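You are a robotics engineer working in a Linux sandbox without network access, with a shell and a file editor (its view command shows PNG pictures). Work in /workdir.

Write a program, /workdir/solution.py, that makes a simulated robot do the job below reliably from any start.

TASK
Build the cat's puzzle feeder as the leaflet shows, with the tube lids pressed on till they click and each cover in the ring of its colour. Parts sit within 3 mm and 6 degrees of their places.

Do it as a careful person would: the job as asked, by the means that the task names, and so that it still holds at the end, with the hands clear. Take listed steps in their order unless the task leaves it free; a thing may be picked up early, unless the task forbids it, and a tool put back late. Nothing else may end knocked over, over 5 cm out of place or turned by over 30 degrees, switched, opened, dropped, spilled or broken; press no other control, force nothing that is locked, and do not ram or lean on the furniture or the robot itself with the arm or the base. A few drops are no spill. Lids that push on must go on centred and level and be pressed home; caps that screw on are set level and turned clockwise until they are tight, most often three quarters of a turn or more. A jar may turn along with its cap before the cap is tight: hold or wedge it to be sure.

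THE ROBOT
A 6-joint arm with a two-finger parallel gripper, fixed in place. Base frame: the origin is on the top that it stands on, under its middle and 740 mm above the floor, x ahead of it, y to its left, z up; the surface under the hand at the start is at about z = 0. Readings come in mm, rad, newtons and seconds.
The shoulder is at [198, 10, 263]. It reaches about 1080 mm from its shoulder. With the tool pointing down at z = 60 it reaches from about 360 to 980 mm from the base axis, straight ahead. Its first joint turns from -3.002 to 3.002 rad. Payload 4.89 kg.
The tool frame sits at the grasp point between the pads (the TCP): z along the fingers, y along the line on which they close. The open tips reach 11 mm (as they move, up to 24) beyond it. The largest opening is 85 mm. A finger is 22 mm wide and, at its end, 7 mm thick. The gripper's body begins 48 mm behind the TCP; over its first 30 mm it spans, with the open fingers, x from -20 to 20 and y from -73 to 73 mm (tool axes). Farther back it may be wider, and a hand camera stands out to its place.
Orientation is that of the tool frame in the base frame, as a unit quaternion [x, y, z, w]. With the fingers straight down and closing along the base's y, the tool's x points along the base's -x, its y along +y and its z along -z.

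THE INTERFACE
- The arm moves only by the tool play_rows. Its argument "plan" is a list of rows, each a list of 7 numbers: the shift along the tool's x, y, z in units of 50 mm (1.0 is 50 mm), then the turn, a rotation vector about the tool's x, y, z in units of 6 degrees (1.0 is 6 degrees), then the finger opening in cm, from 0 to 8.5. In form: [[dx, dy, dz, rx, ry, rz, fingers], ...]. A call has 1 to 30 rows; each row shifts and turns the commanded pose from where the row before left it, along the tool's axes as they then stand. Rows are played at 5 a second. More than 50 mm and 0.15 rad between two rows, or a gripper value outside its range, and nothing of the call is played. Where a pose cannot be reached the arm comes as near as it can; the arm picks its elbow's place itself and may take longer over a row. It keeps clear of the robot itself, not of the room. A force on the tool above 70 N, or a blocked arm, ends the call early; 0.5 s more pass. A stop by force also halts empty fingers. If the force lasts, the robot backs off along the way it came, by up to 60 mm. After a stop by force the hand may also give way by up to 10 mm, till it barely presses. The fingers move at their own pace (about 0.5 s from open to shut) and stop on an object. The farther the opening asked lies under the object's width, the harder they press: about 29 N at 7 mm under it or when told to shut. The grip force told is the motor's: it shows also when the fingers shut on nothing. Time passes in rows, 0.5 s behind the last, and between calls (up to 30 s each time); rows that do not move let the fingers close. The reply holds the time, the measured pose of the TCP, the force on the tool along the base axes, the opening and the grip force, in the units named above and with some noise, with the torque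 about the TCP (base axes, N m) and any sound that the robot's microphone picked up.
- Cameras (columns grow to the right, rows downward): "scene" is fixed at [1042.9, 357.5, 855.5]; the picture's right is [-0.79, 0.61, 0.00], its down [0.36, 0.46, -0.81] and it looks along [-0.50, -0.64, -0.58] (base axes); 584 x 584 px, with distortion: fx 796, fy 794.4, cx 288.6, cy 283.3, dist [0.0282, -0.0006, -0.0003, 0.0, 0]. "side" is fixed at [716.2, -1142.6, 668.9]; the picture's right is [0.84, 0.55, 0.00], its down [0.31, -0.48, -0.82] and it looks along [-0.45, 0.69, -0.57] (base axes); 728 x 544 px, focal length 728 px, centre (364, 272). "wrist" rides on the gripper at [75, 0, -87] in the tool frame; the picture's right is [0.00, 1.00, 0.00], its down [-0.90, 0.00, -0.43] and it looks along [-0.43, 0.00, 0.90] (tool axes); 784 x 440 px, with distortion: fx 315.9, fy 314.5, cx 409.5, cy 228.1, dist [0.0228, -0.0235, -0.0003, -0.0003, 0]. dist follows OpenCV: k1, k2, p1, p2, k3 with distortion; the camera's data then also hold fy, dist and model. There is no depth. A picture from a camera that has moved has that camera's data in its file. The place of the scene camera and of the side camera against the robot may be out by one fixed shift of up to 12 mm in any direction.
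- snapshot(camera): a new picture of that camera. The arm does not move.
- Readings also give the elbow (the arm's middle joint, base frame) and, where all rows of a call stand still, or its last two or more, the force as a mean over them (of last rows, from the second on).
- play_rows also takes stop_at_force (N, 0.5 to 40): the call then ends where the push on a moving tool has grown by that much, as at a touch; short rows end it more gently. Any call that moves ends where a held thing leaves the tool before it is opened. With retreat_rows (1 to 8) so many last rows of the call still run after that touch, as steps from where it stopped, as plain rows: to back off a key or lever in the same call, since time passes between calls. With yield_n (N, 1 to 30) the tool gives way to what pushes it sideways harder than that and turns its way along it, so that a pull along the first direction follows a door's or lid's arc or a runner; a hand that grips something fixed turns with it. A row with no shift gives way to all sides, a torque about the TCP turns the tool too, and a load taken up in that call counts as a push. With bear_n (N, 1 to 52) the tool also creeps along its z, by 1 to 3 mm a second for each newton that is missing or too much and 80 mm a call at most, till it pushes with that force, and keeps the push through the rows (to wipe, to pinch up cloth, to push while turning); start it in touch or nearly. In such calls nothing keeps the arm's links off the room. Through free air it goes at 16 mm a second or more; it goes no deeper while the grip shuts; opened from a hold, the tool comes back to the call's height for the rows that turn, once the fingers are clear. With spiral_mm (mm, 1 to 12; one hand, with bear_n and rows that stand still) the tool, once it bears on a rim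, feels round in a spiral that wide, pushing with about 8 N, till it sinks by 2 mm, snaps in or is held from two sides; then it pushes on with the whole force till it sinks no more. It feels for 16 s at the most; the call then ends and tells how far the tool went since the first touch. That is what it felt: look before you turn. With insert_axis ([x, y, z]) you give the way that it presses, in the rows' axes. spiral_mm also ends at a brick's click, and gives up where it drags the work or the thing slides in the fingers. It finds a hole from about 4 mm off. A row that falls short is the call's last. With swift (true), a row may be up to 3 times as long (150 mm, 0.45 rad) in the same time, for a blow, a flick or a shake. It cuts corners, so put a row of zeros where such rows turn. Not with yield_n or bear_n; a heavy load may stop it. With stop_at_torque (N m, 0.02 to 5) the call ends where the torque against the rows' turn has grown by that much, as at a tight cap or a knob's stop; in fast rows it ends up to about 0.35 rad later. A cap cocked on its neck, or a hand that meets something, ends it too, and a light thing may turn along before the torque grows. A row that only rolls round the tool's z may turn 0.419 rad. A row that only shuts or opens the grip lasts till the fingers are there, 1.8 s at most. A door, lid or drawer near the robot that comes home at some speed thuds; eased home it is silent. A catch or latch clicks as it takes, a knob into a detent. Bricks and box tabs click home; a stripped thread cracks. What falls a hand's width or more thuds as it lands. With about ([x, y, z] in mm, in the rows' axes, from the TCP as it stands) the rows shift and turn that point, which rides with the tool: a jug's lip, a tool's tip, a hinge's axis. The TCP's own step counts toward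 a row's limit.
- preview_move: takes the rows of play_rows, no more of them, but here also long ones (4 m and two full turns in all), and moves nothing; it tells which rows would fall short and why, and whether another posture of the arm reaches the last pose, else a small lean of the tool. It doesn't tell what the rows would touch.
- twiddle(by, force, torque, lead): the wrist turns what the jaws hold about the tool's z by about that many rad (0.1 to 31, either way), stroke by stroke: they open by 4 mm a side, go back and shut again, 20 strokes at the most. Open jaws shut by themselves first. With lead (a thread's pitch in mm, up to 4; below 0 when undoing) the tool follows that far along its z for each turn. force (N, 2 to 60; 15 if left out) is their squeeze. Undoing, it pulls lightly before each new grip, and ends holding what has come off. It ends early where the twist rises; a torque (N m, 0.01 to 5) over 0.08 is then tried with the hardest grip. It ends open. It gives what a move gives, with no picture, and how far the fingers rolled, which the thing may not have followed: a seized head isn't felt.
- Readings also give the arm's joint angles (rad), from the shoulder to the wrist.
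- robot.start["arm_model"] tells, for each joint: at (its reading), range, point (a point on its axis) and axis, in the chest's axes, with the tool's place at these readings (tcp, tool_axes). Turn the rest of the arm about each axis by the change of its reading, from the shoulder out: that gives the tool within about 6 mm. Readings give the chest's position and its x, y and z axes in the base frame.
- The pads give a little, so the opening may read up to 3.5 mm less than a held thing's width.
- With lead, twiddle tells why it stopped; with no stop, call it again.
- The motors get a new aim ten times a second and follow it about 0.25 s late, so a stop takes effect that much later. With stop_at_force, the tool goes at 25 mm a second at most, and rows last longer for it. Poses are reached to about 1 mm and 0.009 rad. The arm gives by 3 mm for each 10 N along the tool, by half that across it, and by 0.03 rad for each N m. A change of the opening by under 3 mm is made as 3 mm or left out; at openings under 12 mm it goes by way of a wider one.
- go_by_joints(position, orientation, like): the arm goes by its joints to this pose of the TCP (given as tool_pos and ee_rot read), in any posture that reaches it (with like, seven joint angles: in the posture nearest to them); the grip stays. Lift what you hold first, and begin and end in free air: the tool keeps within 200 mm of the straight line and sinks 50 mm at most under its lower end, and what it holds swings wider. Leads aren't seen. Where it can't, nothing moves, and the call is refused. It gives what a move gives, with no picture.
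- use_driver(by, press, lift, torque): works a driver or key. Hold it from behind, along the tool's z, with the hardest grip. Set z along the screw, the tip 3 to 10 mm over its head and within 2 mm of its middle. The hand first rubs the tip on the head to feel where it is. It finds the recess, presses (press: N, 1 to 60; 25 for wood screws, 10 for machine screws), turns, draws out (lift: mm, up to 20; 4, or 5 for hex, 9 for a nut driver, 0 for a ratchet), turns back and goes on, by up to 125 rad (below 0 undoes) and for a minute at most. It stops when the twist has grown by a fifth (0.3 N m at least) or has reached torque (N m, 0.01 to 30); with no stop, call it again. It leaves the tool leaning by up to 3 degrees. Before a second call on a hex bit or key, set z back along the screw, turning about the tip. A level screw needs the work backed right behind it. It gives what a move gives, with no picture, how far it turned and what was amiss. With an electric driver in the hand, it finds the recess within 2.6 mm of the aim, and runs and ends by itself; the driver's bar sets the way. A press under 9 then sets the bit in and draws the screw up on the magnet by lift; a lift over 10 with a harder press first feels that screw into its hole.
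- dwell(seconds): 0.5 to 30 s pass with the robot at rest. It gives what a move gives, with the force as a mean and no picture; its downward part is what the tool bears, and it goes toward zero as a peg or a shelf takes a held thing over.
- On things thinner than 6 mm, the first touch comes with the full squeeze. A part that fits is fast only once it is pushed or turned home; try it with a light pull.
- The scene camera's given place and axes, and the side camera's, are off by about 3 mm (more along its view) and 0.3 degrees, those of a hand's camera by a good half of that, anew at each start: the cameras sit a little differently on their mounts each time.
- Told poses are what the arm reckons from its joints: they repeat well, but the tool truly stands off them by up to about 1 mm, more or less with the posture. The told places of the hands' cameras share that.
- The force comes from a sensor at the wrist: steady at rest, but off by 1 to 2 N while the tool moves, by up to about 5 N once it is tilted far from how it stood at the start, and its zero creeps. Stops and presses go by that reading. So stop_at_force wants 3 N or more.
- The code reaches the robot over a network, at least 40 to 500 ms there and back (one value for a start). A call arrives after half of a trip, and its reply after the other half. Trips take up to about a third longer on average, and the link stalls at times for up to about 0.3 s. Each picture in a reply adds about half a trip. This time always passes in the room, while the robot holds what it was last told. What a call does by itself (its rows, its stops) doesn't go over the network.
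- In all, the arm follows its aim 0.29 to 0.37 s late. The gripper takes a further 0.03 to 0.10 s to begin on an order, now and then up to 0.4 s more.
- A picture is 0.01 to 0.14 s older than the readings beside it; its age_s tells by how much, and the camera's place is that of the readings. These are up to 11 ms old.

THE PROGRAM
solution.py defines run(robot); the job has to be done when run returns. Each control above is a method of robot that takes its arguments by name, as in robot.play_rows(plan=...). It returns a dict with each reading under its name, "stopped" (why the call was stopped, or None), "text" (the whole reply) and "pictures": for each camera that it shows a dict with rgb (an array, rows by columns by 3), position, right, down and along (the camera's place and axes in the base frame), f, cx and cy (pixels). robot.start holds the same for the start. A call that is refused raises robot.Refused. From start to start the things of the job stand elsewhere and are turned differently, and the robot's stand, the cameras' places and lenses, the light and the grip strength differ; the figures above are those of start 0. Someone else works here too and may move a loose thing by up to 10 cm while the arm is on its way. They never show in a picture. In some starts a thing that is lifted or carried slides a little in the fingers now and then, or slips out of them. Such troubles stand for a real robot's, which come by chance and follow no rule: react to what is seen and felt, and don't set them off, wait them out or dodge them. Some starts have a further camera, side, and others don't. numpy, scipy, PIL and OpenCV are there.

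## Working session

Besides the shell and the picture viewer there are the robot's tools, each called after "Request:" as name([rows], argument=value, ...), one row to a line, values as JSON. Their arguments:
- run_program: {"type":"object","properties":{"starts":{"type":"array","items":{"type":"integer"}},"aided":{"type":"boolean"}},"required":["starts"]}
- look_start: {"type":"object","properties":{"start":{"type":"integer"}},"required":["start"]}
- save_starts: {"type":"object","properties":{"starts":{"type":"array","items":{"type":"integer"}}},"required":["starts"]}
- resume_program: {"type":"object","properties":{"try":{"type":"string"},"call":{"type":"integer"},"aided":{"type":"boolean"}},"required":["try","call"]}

Start 0 reads:
time_s: 0.0
tool_pos: [226.1, -448.6, 309.8]
ee_rot: [0.0, 1.0, 0.0, 0.0]
ft_force: [0.0, 0.0, 0.0]
ft_torque: [0.0, 0.0, 0.0]
grip_width: 85.2
finger_force: 0.0
joint angles: [-1.499, -0.019, 0.0, 1.944, 1.925, 1.571, -1.501]
elbow: [65.9, 9.0, 687.8]
chest position: [0.2, 0.0, 262.9]
chest axes: [[1.0, 0.0, 0.0], [0.0, 1.0, 0.0], [0.0, 0.0, 1.0]]
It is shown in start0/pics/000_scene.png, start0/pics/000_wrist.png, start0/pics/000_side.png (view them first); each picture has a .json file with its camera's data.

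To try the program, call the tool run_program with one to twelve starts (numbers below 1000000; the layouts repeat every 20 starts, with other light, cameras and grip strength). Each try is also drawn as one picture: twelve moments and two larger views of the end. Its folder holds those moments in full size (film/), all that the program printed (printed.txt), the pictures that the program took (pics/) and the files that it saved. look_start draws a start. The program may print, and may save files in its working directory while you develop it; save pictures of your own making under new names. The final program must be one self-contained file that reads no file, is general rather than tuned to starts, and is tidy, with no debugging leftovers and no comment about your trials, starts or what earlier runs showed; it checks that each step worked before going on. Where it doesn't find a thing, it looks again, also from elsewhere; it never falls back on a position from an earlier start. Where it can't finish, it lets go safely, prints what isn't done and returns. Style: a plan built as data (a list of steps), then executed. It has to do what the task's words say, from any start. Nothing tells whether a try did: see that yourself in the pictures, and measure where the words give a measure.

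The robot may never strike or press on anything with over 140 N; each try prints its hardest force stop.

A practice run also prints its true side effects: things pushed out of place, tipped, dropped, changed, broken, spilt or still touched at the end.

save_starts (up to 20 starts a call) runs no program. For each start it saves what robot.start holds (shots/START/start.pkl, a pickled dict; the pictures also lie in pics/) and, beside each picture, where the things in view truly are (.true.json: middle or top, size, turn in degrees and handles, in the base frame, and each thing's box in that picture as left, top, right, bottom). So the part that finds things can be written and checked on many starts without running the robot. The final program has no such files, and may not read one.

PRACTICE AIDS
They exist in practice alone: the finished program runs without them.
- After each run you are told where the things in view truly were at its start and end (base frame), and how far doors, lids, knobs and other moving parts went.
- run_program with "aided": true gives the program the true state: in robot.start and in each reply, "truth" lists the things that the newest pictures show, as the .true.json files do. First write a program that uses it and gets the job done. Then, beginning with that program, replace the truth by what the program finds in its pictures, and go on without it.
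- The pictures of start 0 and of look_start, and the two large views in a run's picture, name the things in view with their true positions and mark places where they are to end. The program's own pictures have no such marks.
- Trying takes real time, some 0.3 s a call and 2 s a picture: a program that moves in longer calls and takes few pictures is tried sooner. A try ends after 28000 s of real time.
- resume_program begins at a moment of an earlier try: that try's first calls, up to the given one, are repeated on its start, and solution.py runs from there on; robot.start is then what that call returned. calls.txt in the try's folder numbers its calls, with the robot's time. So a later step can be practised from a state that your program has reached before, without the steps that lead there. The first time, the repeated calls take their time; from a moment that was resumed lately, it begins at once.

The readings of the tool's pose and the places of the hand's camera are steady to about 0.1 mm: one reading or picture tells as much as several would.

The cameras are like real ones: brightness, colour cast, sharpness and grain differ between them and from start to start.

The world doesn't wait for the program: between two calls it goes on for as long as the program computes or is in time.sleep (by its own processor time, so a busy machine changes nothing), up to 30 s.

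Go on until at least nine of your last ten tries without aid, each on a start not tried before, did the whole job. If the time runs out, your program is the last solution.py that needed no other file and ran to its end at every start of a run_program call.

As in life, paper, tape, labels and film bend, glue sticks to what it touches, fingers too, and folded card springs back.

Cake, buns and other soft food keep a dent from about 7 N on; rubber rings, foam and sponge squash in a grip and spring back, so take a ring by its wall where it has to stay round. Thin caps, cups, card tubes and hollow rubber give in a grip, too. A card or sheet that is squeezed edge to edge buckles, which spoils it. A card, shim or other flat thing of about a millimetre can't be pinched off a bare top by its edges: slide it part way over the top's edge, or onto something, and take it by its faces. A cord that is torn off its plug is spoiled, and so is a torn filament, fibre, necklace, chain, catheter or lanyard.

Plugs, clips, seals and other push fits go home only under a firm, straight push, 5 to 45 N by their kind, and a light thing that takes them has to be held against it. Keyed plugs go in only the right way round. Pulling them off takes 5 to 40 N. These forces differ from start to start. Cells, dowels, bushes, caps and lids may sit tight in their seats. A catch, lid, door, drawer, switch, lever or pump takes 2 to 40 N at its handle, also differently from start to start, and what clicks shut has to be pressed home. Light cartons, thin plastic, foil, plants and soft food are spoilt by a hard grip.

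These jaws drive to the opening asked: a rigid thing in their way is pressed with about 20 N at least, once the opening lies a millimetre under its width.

```bash
cd /workdir; ls -laR . | head -50; cat start0/pics/*.json; nproc; free -g; python3 -c "import cv2,scipy,numpy;print(cv2.__version__,scipy.__version__,numpy.__version__)"; pip list 2>/dev/null
```

```text
.:
total 16
drwxr-xr-x  4 agent agent 4096 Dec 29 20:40 .
drwxr-xr-x 22 root  root  4096 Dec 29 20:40 ..
drwxr-xr-x  2 agent agent 4096 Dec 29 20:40 pics
drwxr-xr-x  3 agent agent 4096 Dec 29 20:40 start0

./pics:
total 8
drwxr-xr-x 2 agent agent 4096 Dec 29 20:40 .
drwxr-xr-x 4 agent agent 4096 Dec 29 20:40 ..

./start0:
total 12
drwxr-xr-x 3 agent agent 4096 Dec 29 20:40 .
drwxr-xr-x 4 agent agent 4096 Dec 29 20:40 ..
drwxr-xr-x 2 agent agent 4096 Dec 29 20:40 pics

./start0/pics:
total 1652
drwxr-xr-x 2 agent agent   4096 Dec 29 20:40 .
drwxr-xr-x 3 agent agent   4096 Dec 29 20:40 ..
-rw-r--r-- 1 agent agent    271 Jan  1  1970 000_scene.json
-rw-r--r-- 1 agent agent 546198 Jan  1  1970 000_scene.png
-rw-r--r-- 1 agent agent    195 Jan  1  1970 000_side.json
-rw-r--r-- 1 agent agent 629560 Jan  1  1970 000_side.png
-rw-r--r-- 1 agent agent    272 Jan  1  1970 000_wrist.json
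-rw-r--r-- 1 agent agent 491115 Jan  1  1970 000_wrist.png
{"position": [1042.9, 357.5, 855.5], "right": [-0.7891, 0.6143, 0.0], "down": [0.3574, 0.4591, -0.8133], "along": [-0.4996, -0.6418, -0.5818], "f": 796.0, "cx": 288.6, "cy": 283.3, "fy": 794.4, "dist": [0.0282, -0.0006, -0.0003, 0.0, 0], "model": "radial", "age_s": 0.05}{"position": [716.2, -1142.6, 668.9], "right": [0.8379, 0.5459, 0.0], "down": [0.3125, -0.4797, -0.8199], "along": [-0.4476, 0.687, -0.5725], "f": 728.5, "cx": 364.0, "cy": 272.0, "age_s": 0.085}{"position": [150.8, -449.3, 396.2], "right": [0.0001, 1.0, 0.0007], "down": [0.9025, -0.0005, 0.4307], "along": [0.4307, 0.0007, -0.9025], "f": 315.9, "cx": 409.5, "cy": 228.1, "fy": 314.5, "dist": [0.0228, -0.0235, -0.0003, -0.0003, 0], "model": "radial", "age_s": 0.02}2
               total        used        free      shared  buff/cache   available
Mem:               3           0           3           0           0           3
Swap:              0           0           0
4.12.0 1.16.1 2.3.5
```

View /workdir/start0/pics/000_scene.png

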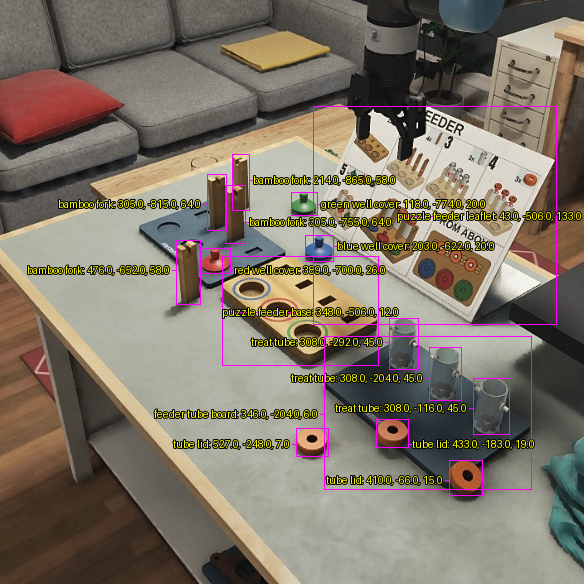

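View /workdir/start0/pics/000_wrist.png

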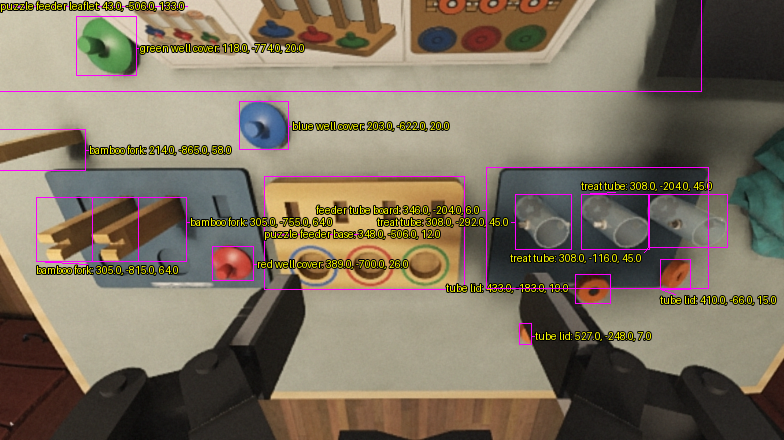

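View /workdir/start0/pics/000_side.png

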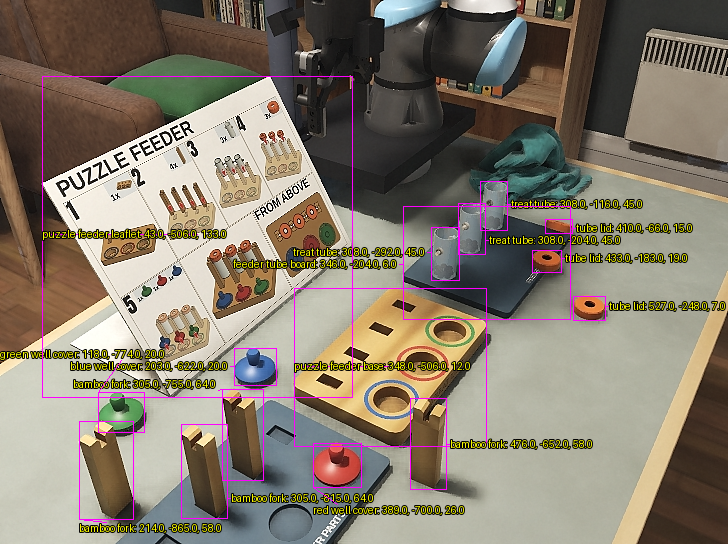

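Request:
save_starts(starts=[0,1,2,3,4,5,6,7,8,9,10,11,12,13,14,15,16,17,18,19])

```text
shots/0: start.pkl, pics/000_scene.true.json, pics/000_wrist.true.json, pics/000_side.true.json
shots/1: start.pkl, pics/000_scene.true.json, pics/000_wrist.true.json, pics/000_side.true.json
shots/2: start.pkl, pics/000_scene.true.json, pics/000_wrist.true.json, pics/000_side.true.json
shots/3: start.pkl, pics/000_scene.true.json, pics/000_wrist.true.json, pics/000_side.true.json
shots/4: start.pkl, pics/000_scene.true.json, pics/000_wrist.true.json, pics/000_side.true.json
shots/5: start.pkl, pics/000_scene.true.json, pics/000_wrist.true.json, pics/000_side.true.json
shots/6: start.pkl, pics/000_scene.true.json, pics/000_wrist.true.json, pics/000_side.true.json
shots/7: start.pkl, pics/000_scene.true.json, pics/000_wrist.true.json, pics/000_side.true.json
shots/8: start.pkl, pics/000_scene.true.json, pics/000_wrist.true.json, pics/000_side.true.json
shots/9: start.pkl, pics/000_scene.true.json, pics/000_wrist.true.json, pics/000_side.true.json
shots/10: start.pkl, pics/000_scene.true.json, pics/000_wrist.true.json, pics/000_side.true.json
shots/11: start.pkl, pics/000_scene.true.json, pics/000_wrist.true.json, pics/000_side.true.json
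shots/12: start.pkl, pics/000_scene.true.json, pics/000_wrist.true.json, pics/000_side.true.json
shots/13: start.pkl, pics/000_scene.true.json, pics/000_wrist.true.json, pics/000_side.true.json
shots/14: start.pkl, pics/000_scene.true.json, pics/000_wrist.true.json, pics/000_side.true.json
shots/15: start.pkl, pics/000_scene.true.json, pics/000_wrist.true.json, pics/000_side.true.json
shots/16: start.pkl, pics/000_scene.true.json, pics/000_wrist.true.json, pics/000_side.true.json
shots/17: start.pkl, pics/000_scene.true.json, pics/000_wrist.true.json, pics/000_side.true.json
shots/18: start.pkl, pics/000_scene.true.json, pics/000_wrist.true.json, pics/000_side.true.json
shots/19: start.pkl, pics/000_scene.true.json, pics/000_wrist.true.json, pics/000_side.true.json
```

```bash
cd /workdir; ls shots/0/pics; cat shots/0/pics/000_scene.true.json; echo; python3 -c "
import pickle
d=pickle.load(open('shots/0/start.pkl','rb'))
for k,v in d.items():
    if k!='pictures': print(k,v)
for k,v in d['pictures'].items(): print(k,{a:(b if a!='rgb' else b.shape) for a,b in v.items()})
"
```

```text
000_scene.json
000_scene.png
000_scene.true.json
000_side.json
000_side.png
000_side.true.json
000_wrist.json
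000_wrist.png
000_wrist.true.json
{"time_s": 0.0, "things": [{"name": "puzzle feeder base", "centre": [348.0, -506.0, 12.0], "size": [250.0, 160.0, 24.0], "yaw": 90.0, "tilt": 0, "foot_top_z": [0.0, 24.0], "box": [222, 256, 378, 365]}, {"name": "bamboo fork", "centre": [214.0, -865.0, 58.0], "size": [16.0, 30.0, 115.0], "yaw": -177.0, "tilt": 0, "foot_top_z": [0.0, 115.0], "box": [232, 154, 249, 210]}, {"name": "bamboo fork", "centre": [305.0, -815.0, 64.0], "size": [16.0, 30.0, 115.0], "yaw": 90.0, "tilt": 0, "foot_top_z": [6.0, 121.0], "box": [207, 174, 226, 230]}, {"name": "bamboo fork", "centre": [305.0, -755.0, 64.0], "size": [16.0, 30.0, 115.0], "yaw": 90.0, "tilt": 0, "foot_top_z": [6.0, 121.0], "box": [225, 185, 245, 243]}, {"name": "bamboo fork", "centre": [476.0, -652.0, 58.0], "size": [16.0, 30.0, 115.0], "yaw": -85.0, "tilt": 0, "foot_top_z": [0.0, 115.0], "box": [176, 240, 200, 304]}, {"name": "treat tube", "centre": [308.0, -292.0, 45.0], "size": [59.0, 38.0, 78.0], "yaw": 90.0, "tilt": 0, "foot_top_z": [6.0, 84.0], "box": [389, 318, 418, 369]}, {"name": "treat tube", "centre": [308.0, -204.0, 45.0], "size": [59.0, 38.0, 78.0], "yaw": 90.0, "tilt": 0, "foot_top_z": [6.0, 84.0], "box": [429, 347, 461, 400]}, {"name": "treat tube", "centre": [308.0, -116.0, 45.0], "size": [59.0, 38.0, 78.0], "yaw": 90.0, "tilt": 0, "foot_top_z": [6.0, 84.0], "box": [473, 378, 509, 434]}, {"name": "blue well cover", "centre": [203.0, -622.0, 20.0], "size": [54.0, 54.0, 40.0], "yaw": -134.0, "tilt": 0, "foot_top_z": [0.0, 40.0], "box": [305, 235, 333, 261]}, {"name": "red well cover", "centre": [389.0, -700.0, 26.0], "size": [54.0, 54.0, 40.0], "yaw": 90.0, "tilt": 0, "foot_top_z": [6.0, 46.0], "box": [201, 248, 230, 273]}, {"name": "green well cover", "centre": [118.0, -774.0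, 20.0], "size": [54.0, 54.0, 40.0], "yaw": -55.0, "tilt": 0, "foot_top_z": [0.0, 40.0], "box": [291, 192, 317, 215]}, {"name": "tube lid", "centre": [527.0, -248.0, 7.0], "size": [44.0, 44.0, 13.0], "yaw": 96.0, "tilt": 0, "foot_top_z": [0.0, 13.0], "box": [296, 428, 328, 456]}, {"name": "tube lid", "centre": [433.0, -183.0, 19.0], "size": [44.0, 44.0, 13.0], "yaw": -166.0, "tilt": 0, "foot_top_z": [12.0, 25.0], "box": [376, 419, 408, 447]}, {"name": "tube lid", "centre": [410.0, -66.0, 15.0], "size": [44.0, 44.0, 13.0], "yaw": -100.0, "tilt": 26, "foot_top_z": [-1.0, 32.0], "box": [449, 460, 482, 495]}, {"name": "puzzle feeder leaflet", "centre": [43.0, -506.0, 133.0], "size": [420.0, 193.0, 265.0], "yaw": 91.0, "tilt": 0, "foot_top_z": [0.0, 265.0], "box": [313, 106, 556, 324]}, {"name": "feeder tube board", "centre": [346.0, -204.0, 6.0], "size": [260.0, 180.0, 12.0], "yaw": 90.0, "tilt": 0, "foot_top_z": [0.0, 12.0], "box": [324, 336, 531, 489]}]}
stopped None
text time_s: 0.0
tool_pos: [226.1, -448.6, 309.8]
ee_rot: [0.0, 1.0, 0.0, 0.0]
ft_force: [0.0, 0.0, 0.0]
ft_torque: [0.0, 0.0, 0.0]
grip_width: 85.2
finger_force: 0.0
joint angles: [-1.499, -0.019, 0.0, 1.944, 1.925, 1.571, -1.501]
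elbow: [65.9, 9.0, 687.8]
chest position: [0.2, 0.0, 262.9]
chest axes: [[1.0, 0.0, 0.0], [0.0, 1.0, 0.0], [0.0, 0.0, 1.0]]
time_s 0.0
tool_pos [226.1, -448.6, 309.8]
ee_rot [0.0, 1.0, 0.0, 0.0]
ft_force [0.0, 0.0, 0.0]
ft_torque [0.0, 0.0, 0.0]
grip_width 85.2
finger_force 0.0
joint angles [-1.499, -0.019, 0.0, 1.944, 1.925, 1.571, -1.501]
elbow [65.9, 9.0, 687.8]
chest position [0.2, 0.0, 262.9]
chest axes [[1.0, 0.0, 0.0], [0.0, 1.0, 0.0], [0.0, 0.0, 1.0]]
arm_model {'at': [-1.50011, -0.01937, 0.0, 1.94465, 1.92492, 1.5708, -1.50011], 'range': [[-2.96706, 2.96706], [-1.65806, 1.95477], [0.0, 0.0], [0.03491, 2.86234], [-1.15192, 4.76475], [-2.96706, 2.96706], [-3.05433, 3.05433]], 'point': [[60.0, 0.0, 0.0], [197.7, 9.7, 0.0], [197.7, 9.7, 0.0], [66.4, 8.7, 425.0], [92.4, -358.0, 288.9], [219.1, -349.0, 288.9], [226.1, -448.8, 188.8]], 'axis': [[0.0, 0.0, 1.0], [0.9975, 0.0706, 0.0], [0.0, 0.0, 0.0], [0.9975, 0.0706, 0.0], [-0.9975, -0.0706, 0.0], [-0.0706, 0.9975, 0.0004], [0.0, 0.0004, -1.0]], 'slides': [False, False, False, False, False, False, False], 'tcp': [226.1, -448.7, 46.8], 'tool_axes': [[-1.0, 0.0, 0.0], [0.0, 1.0, 0.0004], [0.0, 0.0004, -1.0]]}
scene {'position': array([1042.9,  357.5,  855.5]), 'right': array([-0.7891,  0.6143,  0.    ]), 'down': array([ 0.3574,  0.4591, -0.8133]), 'along': array([-0.4996, -0.6418, -0.5818]), 'f': 796.0, 'cx': 288.6, 'cy': 283.3, 'fy': 794.4, 'dist': array([ 0.0282, -0.0006, -0.0003,  0.    ,  0.    ]), 'model': 'radial', 'age_s': 0.05, 'rgb': (584, 584, 3)}
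wrist {'position': array([ 150.8, -449.3,  396.2]), 'right': array([1.e-04, 1.e+00, 7.e-04]), 'down': array([ 9.025e-01, -5.000e-04,  4.307e-01]), 'along': array([ 4.307e-01,  7.000e-04, -9.025e-01]), 'f': 315.9, 'cx': 409.5, 'cy': 228.1, 'fy': 314.5, 'dist': array([ 0.0228, -0.0235, -0.0003, -0.0003,  0.    ]), 'model': 'radial', 'age_s': 0.02, 'rgb': (440, 784, 3)}
side {'position': array([  716.2, -1142.6,   668.9]), 'right': array([0.8379, 0.5459, 0.    ]), 'down': array([ 0.3125, -0.4797, -0.8199]), 'along': array([-0.4476,  0.687 , -0.5725]), 'f': 728.5, 'cx': 364.0, 'cy': 272.0, 'age_s': 0.085, 'rgb': (544, 728, 3)}
```

```bash
cd /workdir; mkdir -p tmp; cat > common.py <<'E'
import pickle, json, numpy as np, cv2
def load(s):
    return pickle.load(open(f'/workdir/shots/{s}/start.pkl','rb'))
def truth(s):
    out=[]
    for c in ('scene','side','wrist'):
        try: T=json.load(open(f'/workdir/shots/{s}/pics/000_{c}.true.json'))['things']
        except FileNotFoundError: continue
        for t in T:
            if not any(o['name']==t['name'] and o['centre']==t['centre'] for o in out): out.append(t)
    return out
E
python3 -c "
from common import *
for s in range(20):
    d=load(s); print('---',s,d['tool_pos'],d['ee_rot'],d['joint angles'],d['chest position'],d['arm_model']['point'][1])
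    for c,p in d['pictures'].items(): print('  ',c,p['position'],p['rgb'].shape,p['f'])
    for t in truth(s): print('    ',t['name'],t['centre'],t['size'],t['yaw'],t['tilt'],t['foot_top_z'])
" > tmp/all.txt; head -130 tmp/all.txt; grep -e '---' tmp/all.txt
```

```text
--- 0 [226.1, -448.6, 309.8] [0.0, 1.0, 0.0, 0.0] [-1.499, -0.019, 0.0, 1.944, 1.925, 1.571, -1.501] [0.2, 0.0, 262.9] [197.7, 9.7, 0.0]
   scene [1042.9  357.5  855.5] (584, 584, 3) 796.0
   wrist [ 150.8 -449.3  396.2] (440, 784, 3) 315.9
   side [  716.2 -1142.6   668.9] (544, 728, 3) 728.5
     puzzle feeder base [348.0, -506.0, 12.0] [250.0, 160.0, 24.0] 90.0 0 [0.0, 24.0]
     bamboo fork [214.0, -865.0, 58.0] [16.0, 30.0, 115.0] -177.0 0 [0.0, 115.0]
     bamboo fork [305.0, -815.0, 64.0] [16.0, 30.0, 115.0] 90.0 0 [6.0, 121.0]
     bamboo fork [305.0, -755.0, 64.0] [16.0, 30.0, 115.0] 90.0 0 [6.0, 121.0]
     bamboo fork [476.0, -652.0, 58.0] [16.0, 30.0, 115.0] -85.0 0 [0.0, 115.0]
     treat tube [308.0, -292.0, 45.0] [59.0, 38.0, 78.0] 90.0 0 [6.0, 84.0]
     treat tube [308.0, -204.0, 45.0] [59.0, 38.0, 78.0] 90.0 0 [6.0, 84.0]
     treat tube [308.0, -116.0, 45.0] [59.0, 38.0, 78.0] 90.0 0 [6.0, 84.0]
     blue well cover [203.0, -622.0, 20.0] [54.0, 54.0, 40.0] -134.0 0 [0.0, 40.0]
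     red well cover [389.0, -700.0, 26.0] [54.0, 54.0, 40.0] 90.0 0 [6.0, 46.0]
     green well cover [118.0, -774.0, 20.0] [54.0, 54.0, 40.0] -55.0 0 [0.0, 40.0]
     tube lid [527.0, -248.0, 7.0] [44.0, 44.0, 13.0] 96.0 0 [0.0, 13.0]
     tube lid [433.0, -183.0, 19.0] [44.0, 44.0, 13.0] -166.0 0 [12.0, 25.0]
     tube lid [410.0, -66.0, 15.0] [44.0, 44.0, 13.0] -100.0 26 [-1.0, 32.0]
     puzzle feeder leaflet [43.0, -506.0, 133.0] [420.0, 193.0, 265.0] 91.0 0 [0.0, 265.0]
     feeder tube board [346.0, -204.0, 6.0] [260.0, 180.0, 12.0] 90.0 0 [0.0, 12.0]
--- 1 [513.2, -363.3, 342.4] [0.0, 1.0, 0.0, 0.0] [-0.909, 0.201, 0.0, 1.614, 1.817, 1.571, -0.909] [0.1, -0.0, 263.0] [168.9, 84.8, 0.0]
   scene [  800.1 -1005.    786.2] (584, 584, 3) 576.5
   wrist [ 439.1 -363.7  428.4] (440, 784, 3) 315.9
   side [ 1146.9 -1434.4  1293.8] (544, 728, 3) 747.3
     puzzle feeder base [370.0, -553.0, 12.0] [250.0, 160.0, 24.0] 85.0 0 [0.0, 24.0]
     bamboo fork [209.0, -854.0, 58.0] [16.0, 30.0, 115.0] -11.0 0 [0.0, 115.0]
     bamboo fork [305.0, -865.0, 64.0] [16.0, 30.0, 115.0] 90.0 0 [6.0, 121.0]
     bamboo fork [305.0, -805.0, 64.0] [16.0, 30.0, 115.0] 90.0 0 [6.0, 121.0]
     bamboo fork [580.0, -830.0, 58.0] [16.0, 30.0, 115.0] 172.0 0 [0.0, 115.0]
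     treat tube [543.0, -235.0, 39.0] [59.0, 38.0, 78.0] -84.0 0 [0.0, 78.0]
     treat tube [307.0, -265.0, 45.0] [59.0, 38.0, 78.0] 90.0 0 [6.0, 84.0]
     treat tube [205.0, -228.0, 39.0] [59.0, 38.0, 78.0] 64.0 0 [0.0, 78.0]
     blue well cover [389.0, -835.0, 26.0] [54.0, 54.0, 40.0] 90.0 0 [6.0, 46.0]
     red well cover [389.0, -750.0, 26.0] [54.0, 54.0, 40.0] 90.0 0 [6.0, 46.0]
     green well cover [596.0, -696.0, 20.0] [54.0, 54.0, 40.0] 60.0 0 [0.0, 40.0]
     tube lid [383.0, -331.0, 19.0] [44.0, 44.0, 13.0] -95.0 0 [12.0, 25.0]
     tube lid [440.0, -253.0, 17.0] [44.0, 44.0, 13.0] -162.0 31 [-3.0, 36.0]
     tube lid [182.0, -141.0, 7.0] [44.0, 44.0, 13.0] 159.0 0 [0.0, 13.0]
     feeder tube board [345.0, -265.0, 6.0] [260.0, 180.0, 12.0] 90.0 0 [0.0, 12.0]
--- 2 [106.4, -429.8, 346.7] [0.0, 1.0, 0.0, 0.0] [-1.778, -0.164, 0.0, 1.976, 1.812, 1.571, -1.778] [0.2, -0.1, 262.9] [195.0, -28.5, 0.0]
   scene [  684.4 -1285.8   679.5] (584, 584, 3) 570.7
   wrist [  30.6 -430.6  433. ] (440, 784, 3) 315.9
   side [ 808.6 -117.1  901.9] (544, 728, 3) 641.7
     puzzle feeder base [321.0, -598.0, 12.0] [250.0, 160.0, 24.0] 91.0 0 [0.0, 24.0]
     bamboo fork [134.0, -952.0, 58.0] [16.0, 30.0, 115.0] 138.0 0 [0.0, 115.0]
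     bamboo fork [305.0, -915.0, 64.0] [16.0, 30.0, 115.0] 90.0 0 [6.0, 121.0]
     bamboo fork [305.0, -855.0, 64.0] [16.0, 30.0, 115.0] 90.0 0 [6.0, 121.0]
     bamboo fork [224.0, -812.0, 58.0] [16.0, 30.0, 115.0] -150.0 0 [0.0, 115.0]
     treat tube [317.0, -381.0, 45.0] [59.0, 38.0, 78.0] 91.0 0 [6.0, 84.0]
     treat tube [316.0, -293.0, 45.0] [59.0, 38.0, 78.0] 91.0 0 [6.0, 84.0]
     treat tube [246.0, -371.0, 39.0] [59.0, 38.0, 78.0] 38.0 0 [0.0, 78.0]
     blue well cover [557.0, -596.0, 20.0] [54.0, 54.0, 40.0] -119.0 0 [0.0, 40.0]
     red well cover [389.0, -800.0, 26.0] [54.0, 54.0, 40.0] 90.0 0 [6.0, 46.0]
     green well cover [608.0, -783.0, 20.0] [54.0, 54.0, 40.0] -68.0 0 [0.0, 40.0]
     tube lid [452.0, -374.0, 16.0] [44.0, 44.0, 13.0] -16.0 28 [-3.0, 34.0]
     tube lid [435.0, -296.0, 19.0] [44.0, 44.0, 13.0] -20.0 0 [12.0, 25.0]
     tube lid [323.0, -156.0, 16.0] [44.0, 44.0, 13.0] -156.0 28 [-3.0, 35.0]
     puzzle feeder leaflet [42.0, -587.0, 133.0] [420.0, 193.0, 265.0] 85.0 0 [0.0, 265.0]
     feeder tube board [354.0, -292.0, 6.0] [260.0, 180.0, 12.0] 91.0 0 [0.0, 12.0]
--- 3 [619.3, -140.9, 313.0] [0.0, 1.0, 0.0, 0.0] [-0.482, 0.211, 0.0, 1.681, 1.892, 1.571, -0.482] [-0.0, 0.0, 263.1] [123.9, 122.3, 0.0]
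   scene [  790.4 -1201.7  1174.3] (584, 584, 3) 796.0
   wrist [ 543.5 -140.6  399.3] (440, 784, 3) 315.9
   side [ 1084.8 -1754.6  1015.8] (544, 728, 3) 747.3
     puzzle feeder base [336.0, -499.0, 12.0] [250.0, 160.0, 24.0] 94.0 0 [0.0, 24.0]
     bamboo fork [245.0, -825.0, 58.0] [16.0, 30.0, 115.0] 1.0 0 [0.0, 115.0]
     bamboo fork [305.0, -815.0, 64.0] [16.0, 30.0, 115.0] 90.0 0 [6.0, 121.0]
     bamboo fork [305.0, -755.0, 64.0] [16.0, 30.0, 115.0] 90.0 0 [6.0, 121.0]
     bamboo fork [489.0, -556.0, 58.0] [16.0, 30.0, 115.0] 94.0 0 [0.0, 115.0]
     treat tube [307.0, -303.0, 45.0] [59.0, 38.0, 78.0] 90.0 0 [6.0, 84.0]
     treat tube [307.0, -215.0, 45.0] [59.0, 38.0, 78.0] 90.0 0 [6.0, 84.0]
     treat tube [353.0, -36.0, 39.0] [59.0, 38.0, 78.0] 174.0 0 [0.0, 78.0]
     blue well cover [133.0, -831.0, 20.0] [54.0, 54.0, 40.0] -14.0 0 [0.0, 40.0]
     red well cover [389.0, -700.0, 26.0] [54.0, 54.0, 40.0] 90.0 0 [6.0, 46.0]
     green well cover [524.0, -755.0, 20.0] [54.0, 54.0, 40.0] 74.0 0 [0.0, 40.0]
     tube lid [474.0, -441.0, 7.0] [44.0, 44.0, 13.0] 157.0 0 [0.0, 13.0]
     tube lid [555.0, -278.0, 7.0] [44.0, 44.0, 13.0] -50.0 0 [0.0, 13.0]
     tube lid [483.0, 22.0, 7.0] [44.0, 44.0, 13.0] -101.0 0 [0.0, 13.0]
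     feeder tube board [345.0, -215.0, 6.0] [260.0, 180.0, 12.0] 90.0 0 [0.0, 12.0]
--- 4 [570.5, -103.4, 281.6] [0.0, 1.0, 0.0, 0.0] [-0.459, 0.11, 0.0, 1.887, 1.997, 1.571, -0.459] [0.0, -0.1, 263.1] [121.2, 123.7, 0.0]
   scene [  809.  -1271.4   720.8] (584, 584, 3) 564.0
   wrist [ 495.3 -104.2  367.8] (440, 784, 3) 315.9
   side [ 1129.5 -1811.2  1131.1] (544, 728, 3) 747.3
     puzzle feeder base [325.0, -552.0, 12.0] [250.0, 160.0, 24.0] 93.0 0 [0.0, 24.0]
     bamboo fork [145.0, -826.0, 58.0] [16.0, 30.0, 115.0] 147.0 0 [0.0, 115.0]
     bamboo fork [319.0, -862.0, 64.0] [16.0, 30.0, 115.0] 90.0 0 [6.0, 121.0]
     bamboo fork [319.0, -802.0, 64.0] [16.0, 30.0, 115.0] 90.0 0 [6.0, 121.0]
     bamboo fork [227.0, -728.0, 58.0] [16.0, 30.0, 115.0] -138.0 0 [0.0, 115.0]
     treat tube [307.0, -353.0, 45.0] [59.0, 38.0, 78.0] 90.0 0 [6.0, 84.0]
     treat tube [307.0, -265.0, 45.0] [59.0, 38.0, 78.0] 90.0 0 [6.0, 84.0]
     treat tube [192.0, -332.0, 39.0] [59.0, 38.0, 78.0] -121.0 0 [0.0, 78.0]
     blue well cover [222.0, -853.0, 20.0] [54.0, 54.0, 40.0] 105.0 0 [0.0, 40.0]
     red well cover [403.0, -746.0, 26.0] [54.0, 54.0, 40.0] 90.0 0 [6.0, 46.0]
     green well cover [177.0, -990.0, 20.0] [54.0, 54.0, 40.0] 109.0 0 [0.0, 40.0]
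     tube lid [414.0, -224.0, 19.0] [44.0, 44.0, 13.0] -60.0 0 [12.0, 25.0]
     tube lid [540.0, -268.0, 7.0] [44.0, 44.0, 13.0] 57.0 0 [0.0, 13.0]
     tube lid [296.0, -195.0, 19.0] [44.0, 44.0, 13.0] 17.0 0 [12.0, 25.0]
     feeder tube board [345.0, -265.0, 6.0] [260.0, 180.0, 12.0] 90.0 0 [0.0, 12.0]
--- 0 [226.1, -448.6, 309.8] [0.0, 1.0, 0.0, 0.0] [-1.499, -0.019, 0.0, 1.944, 1.925, 1.571, -1.501] [0.2, 0.0, 262.9] [197.7, 9.7, 0.0]
--- 1 [513.2, -363.3, 342.4] [0.0, 1.0, 0.0, 0.0] [-0.909, 0.201, 0.0, 1.614, 1.817, 1.571, -0.909] [0.1, -0.0, 263.0] [168.9, 84.8, 0.0]
--- 2 [106.4, -429.8, 346.7] [0.0, 1.0, 0.0, 0.0] [-1.778, -0.164, 0.0, 1.976, 1.812, 1.571, -1.778] [0.2, -0.1, 262.9] [195.0, -28.5, 0.0]
--- 3 [619.3, -140.9, 313.0] [0.0, 1.0, 0.0, 0.0] [-0.482, 0.211, 0.0, 1.681, 1.892, 1.571, -0.482] [-0.0, 0.0, 263.1] [123.9, 122.3, 0.0]
--- 4 [570.5, -103.4, 281.6] [0.0, 1.0, 0.0, 0.0] [-0.459, 0.11, 0.0, 1.887, 1.997, 1.571, -0.459] [0.0, -0.1, 263.1] [121.2, 123.7, 0.0]Traceback (most recent call last):
  File "<string>", line 6, in <module>
    for t in truth(s): print('    ',t['name'],t['centre'],t['size'],t['yaw'],t['tilt'],t['foot_top_z'])
                                                          ~^^^^^^^^
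KeyError: 'size'
```

```bash
cd /workdir; python3 -c "
from common import *
d=load(0)
im=d['pictures']['side']['rgb'][70:400,40:360]
cv2.imwrite('tmp/a.png',cv2.resize(im,None,fx=4,fy=4,interpolation=cv2.INTER_CUBIC)[:,:,::-1])
ims=[cv2.resize(load(s)['pictures']['wrist']['rgb'],(784,440)) for s in range(20)]
for k in range(3):
    sub=ims[k*8:k*8+8]
    rows=[np.hstack(sub[i:i+2]) for i in range(0,len(sub),2)]
    cv2.imwrite(f'tmp/w{k}.png',np.vstack(rows)[:,:,::-1])
"
```

```text
(no output)
```

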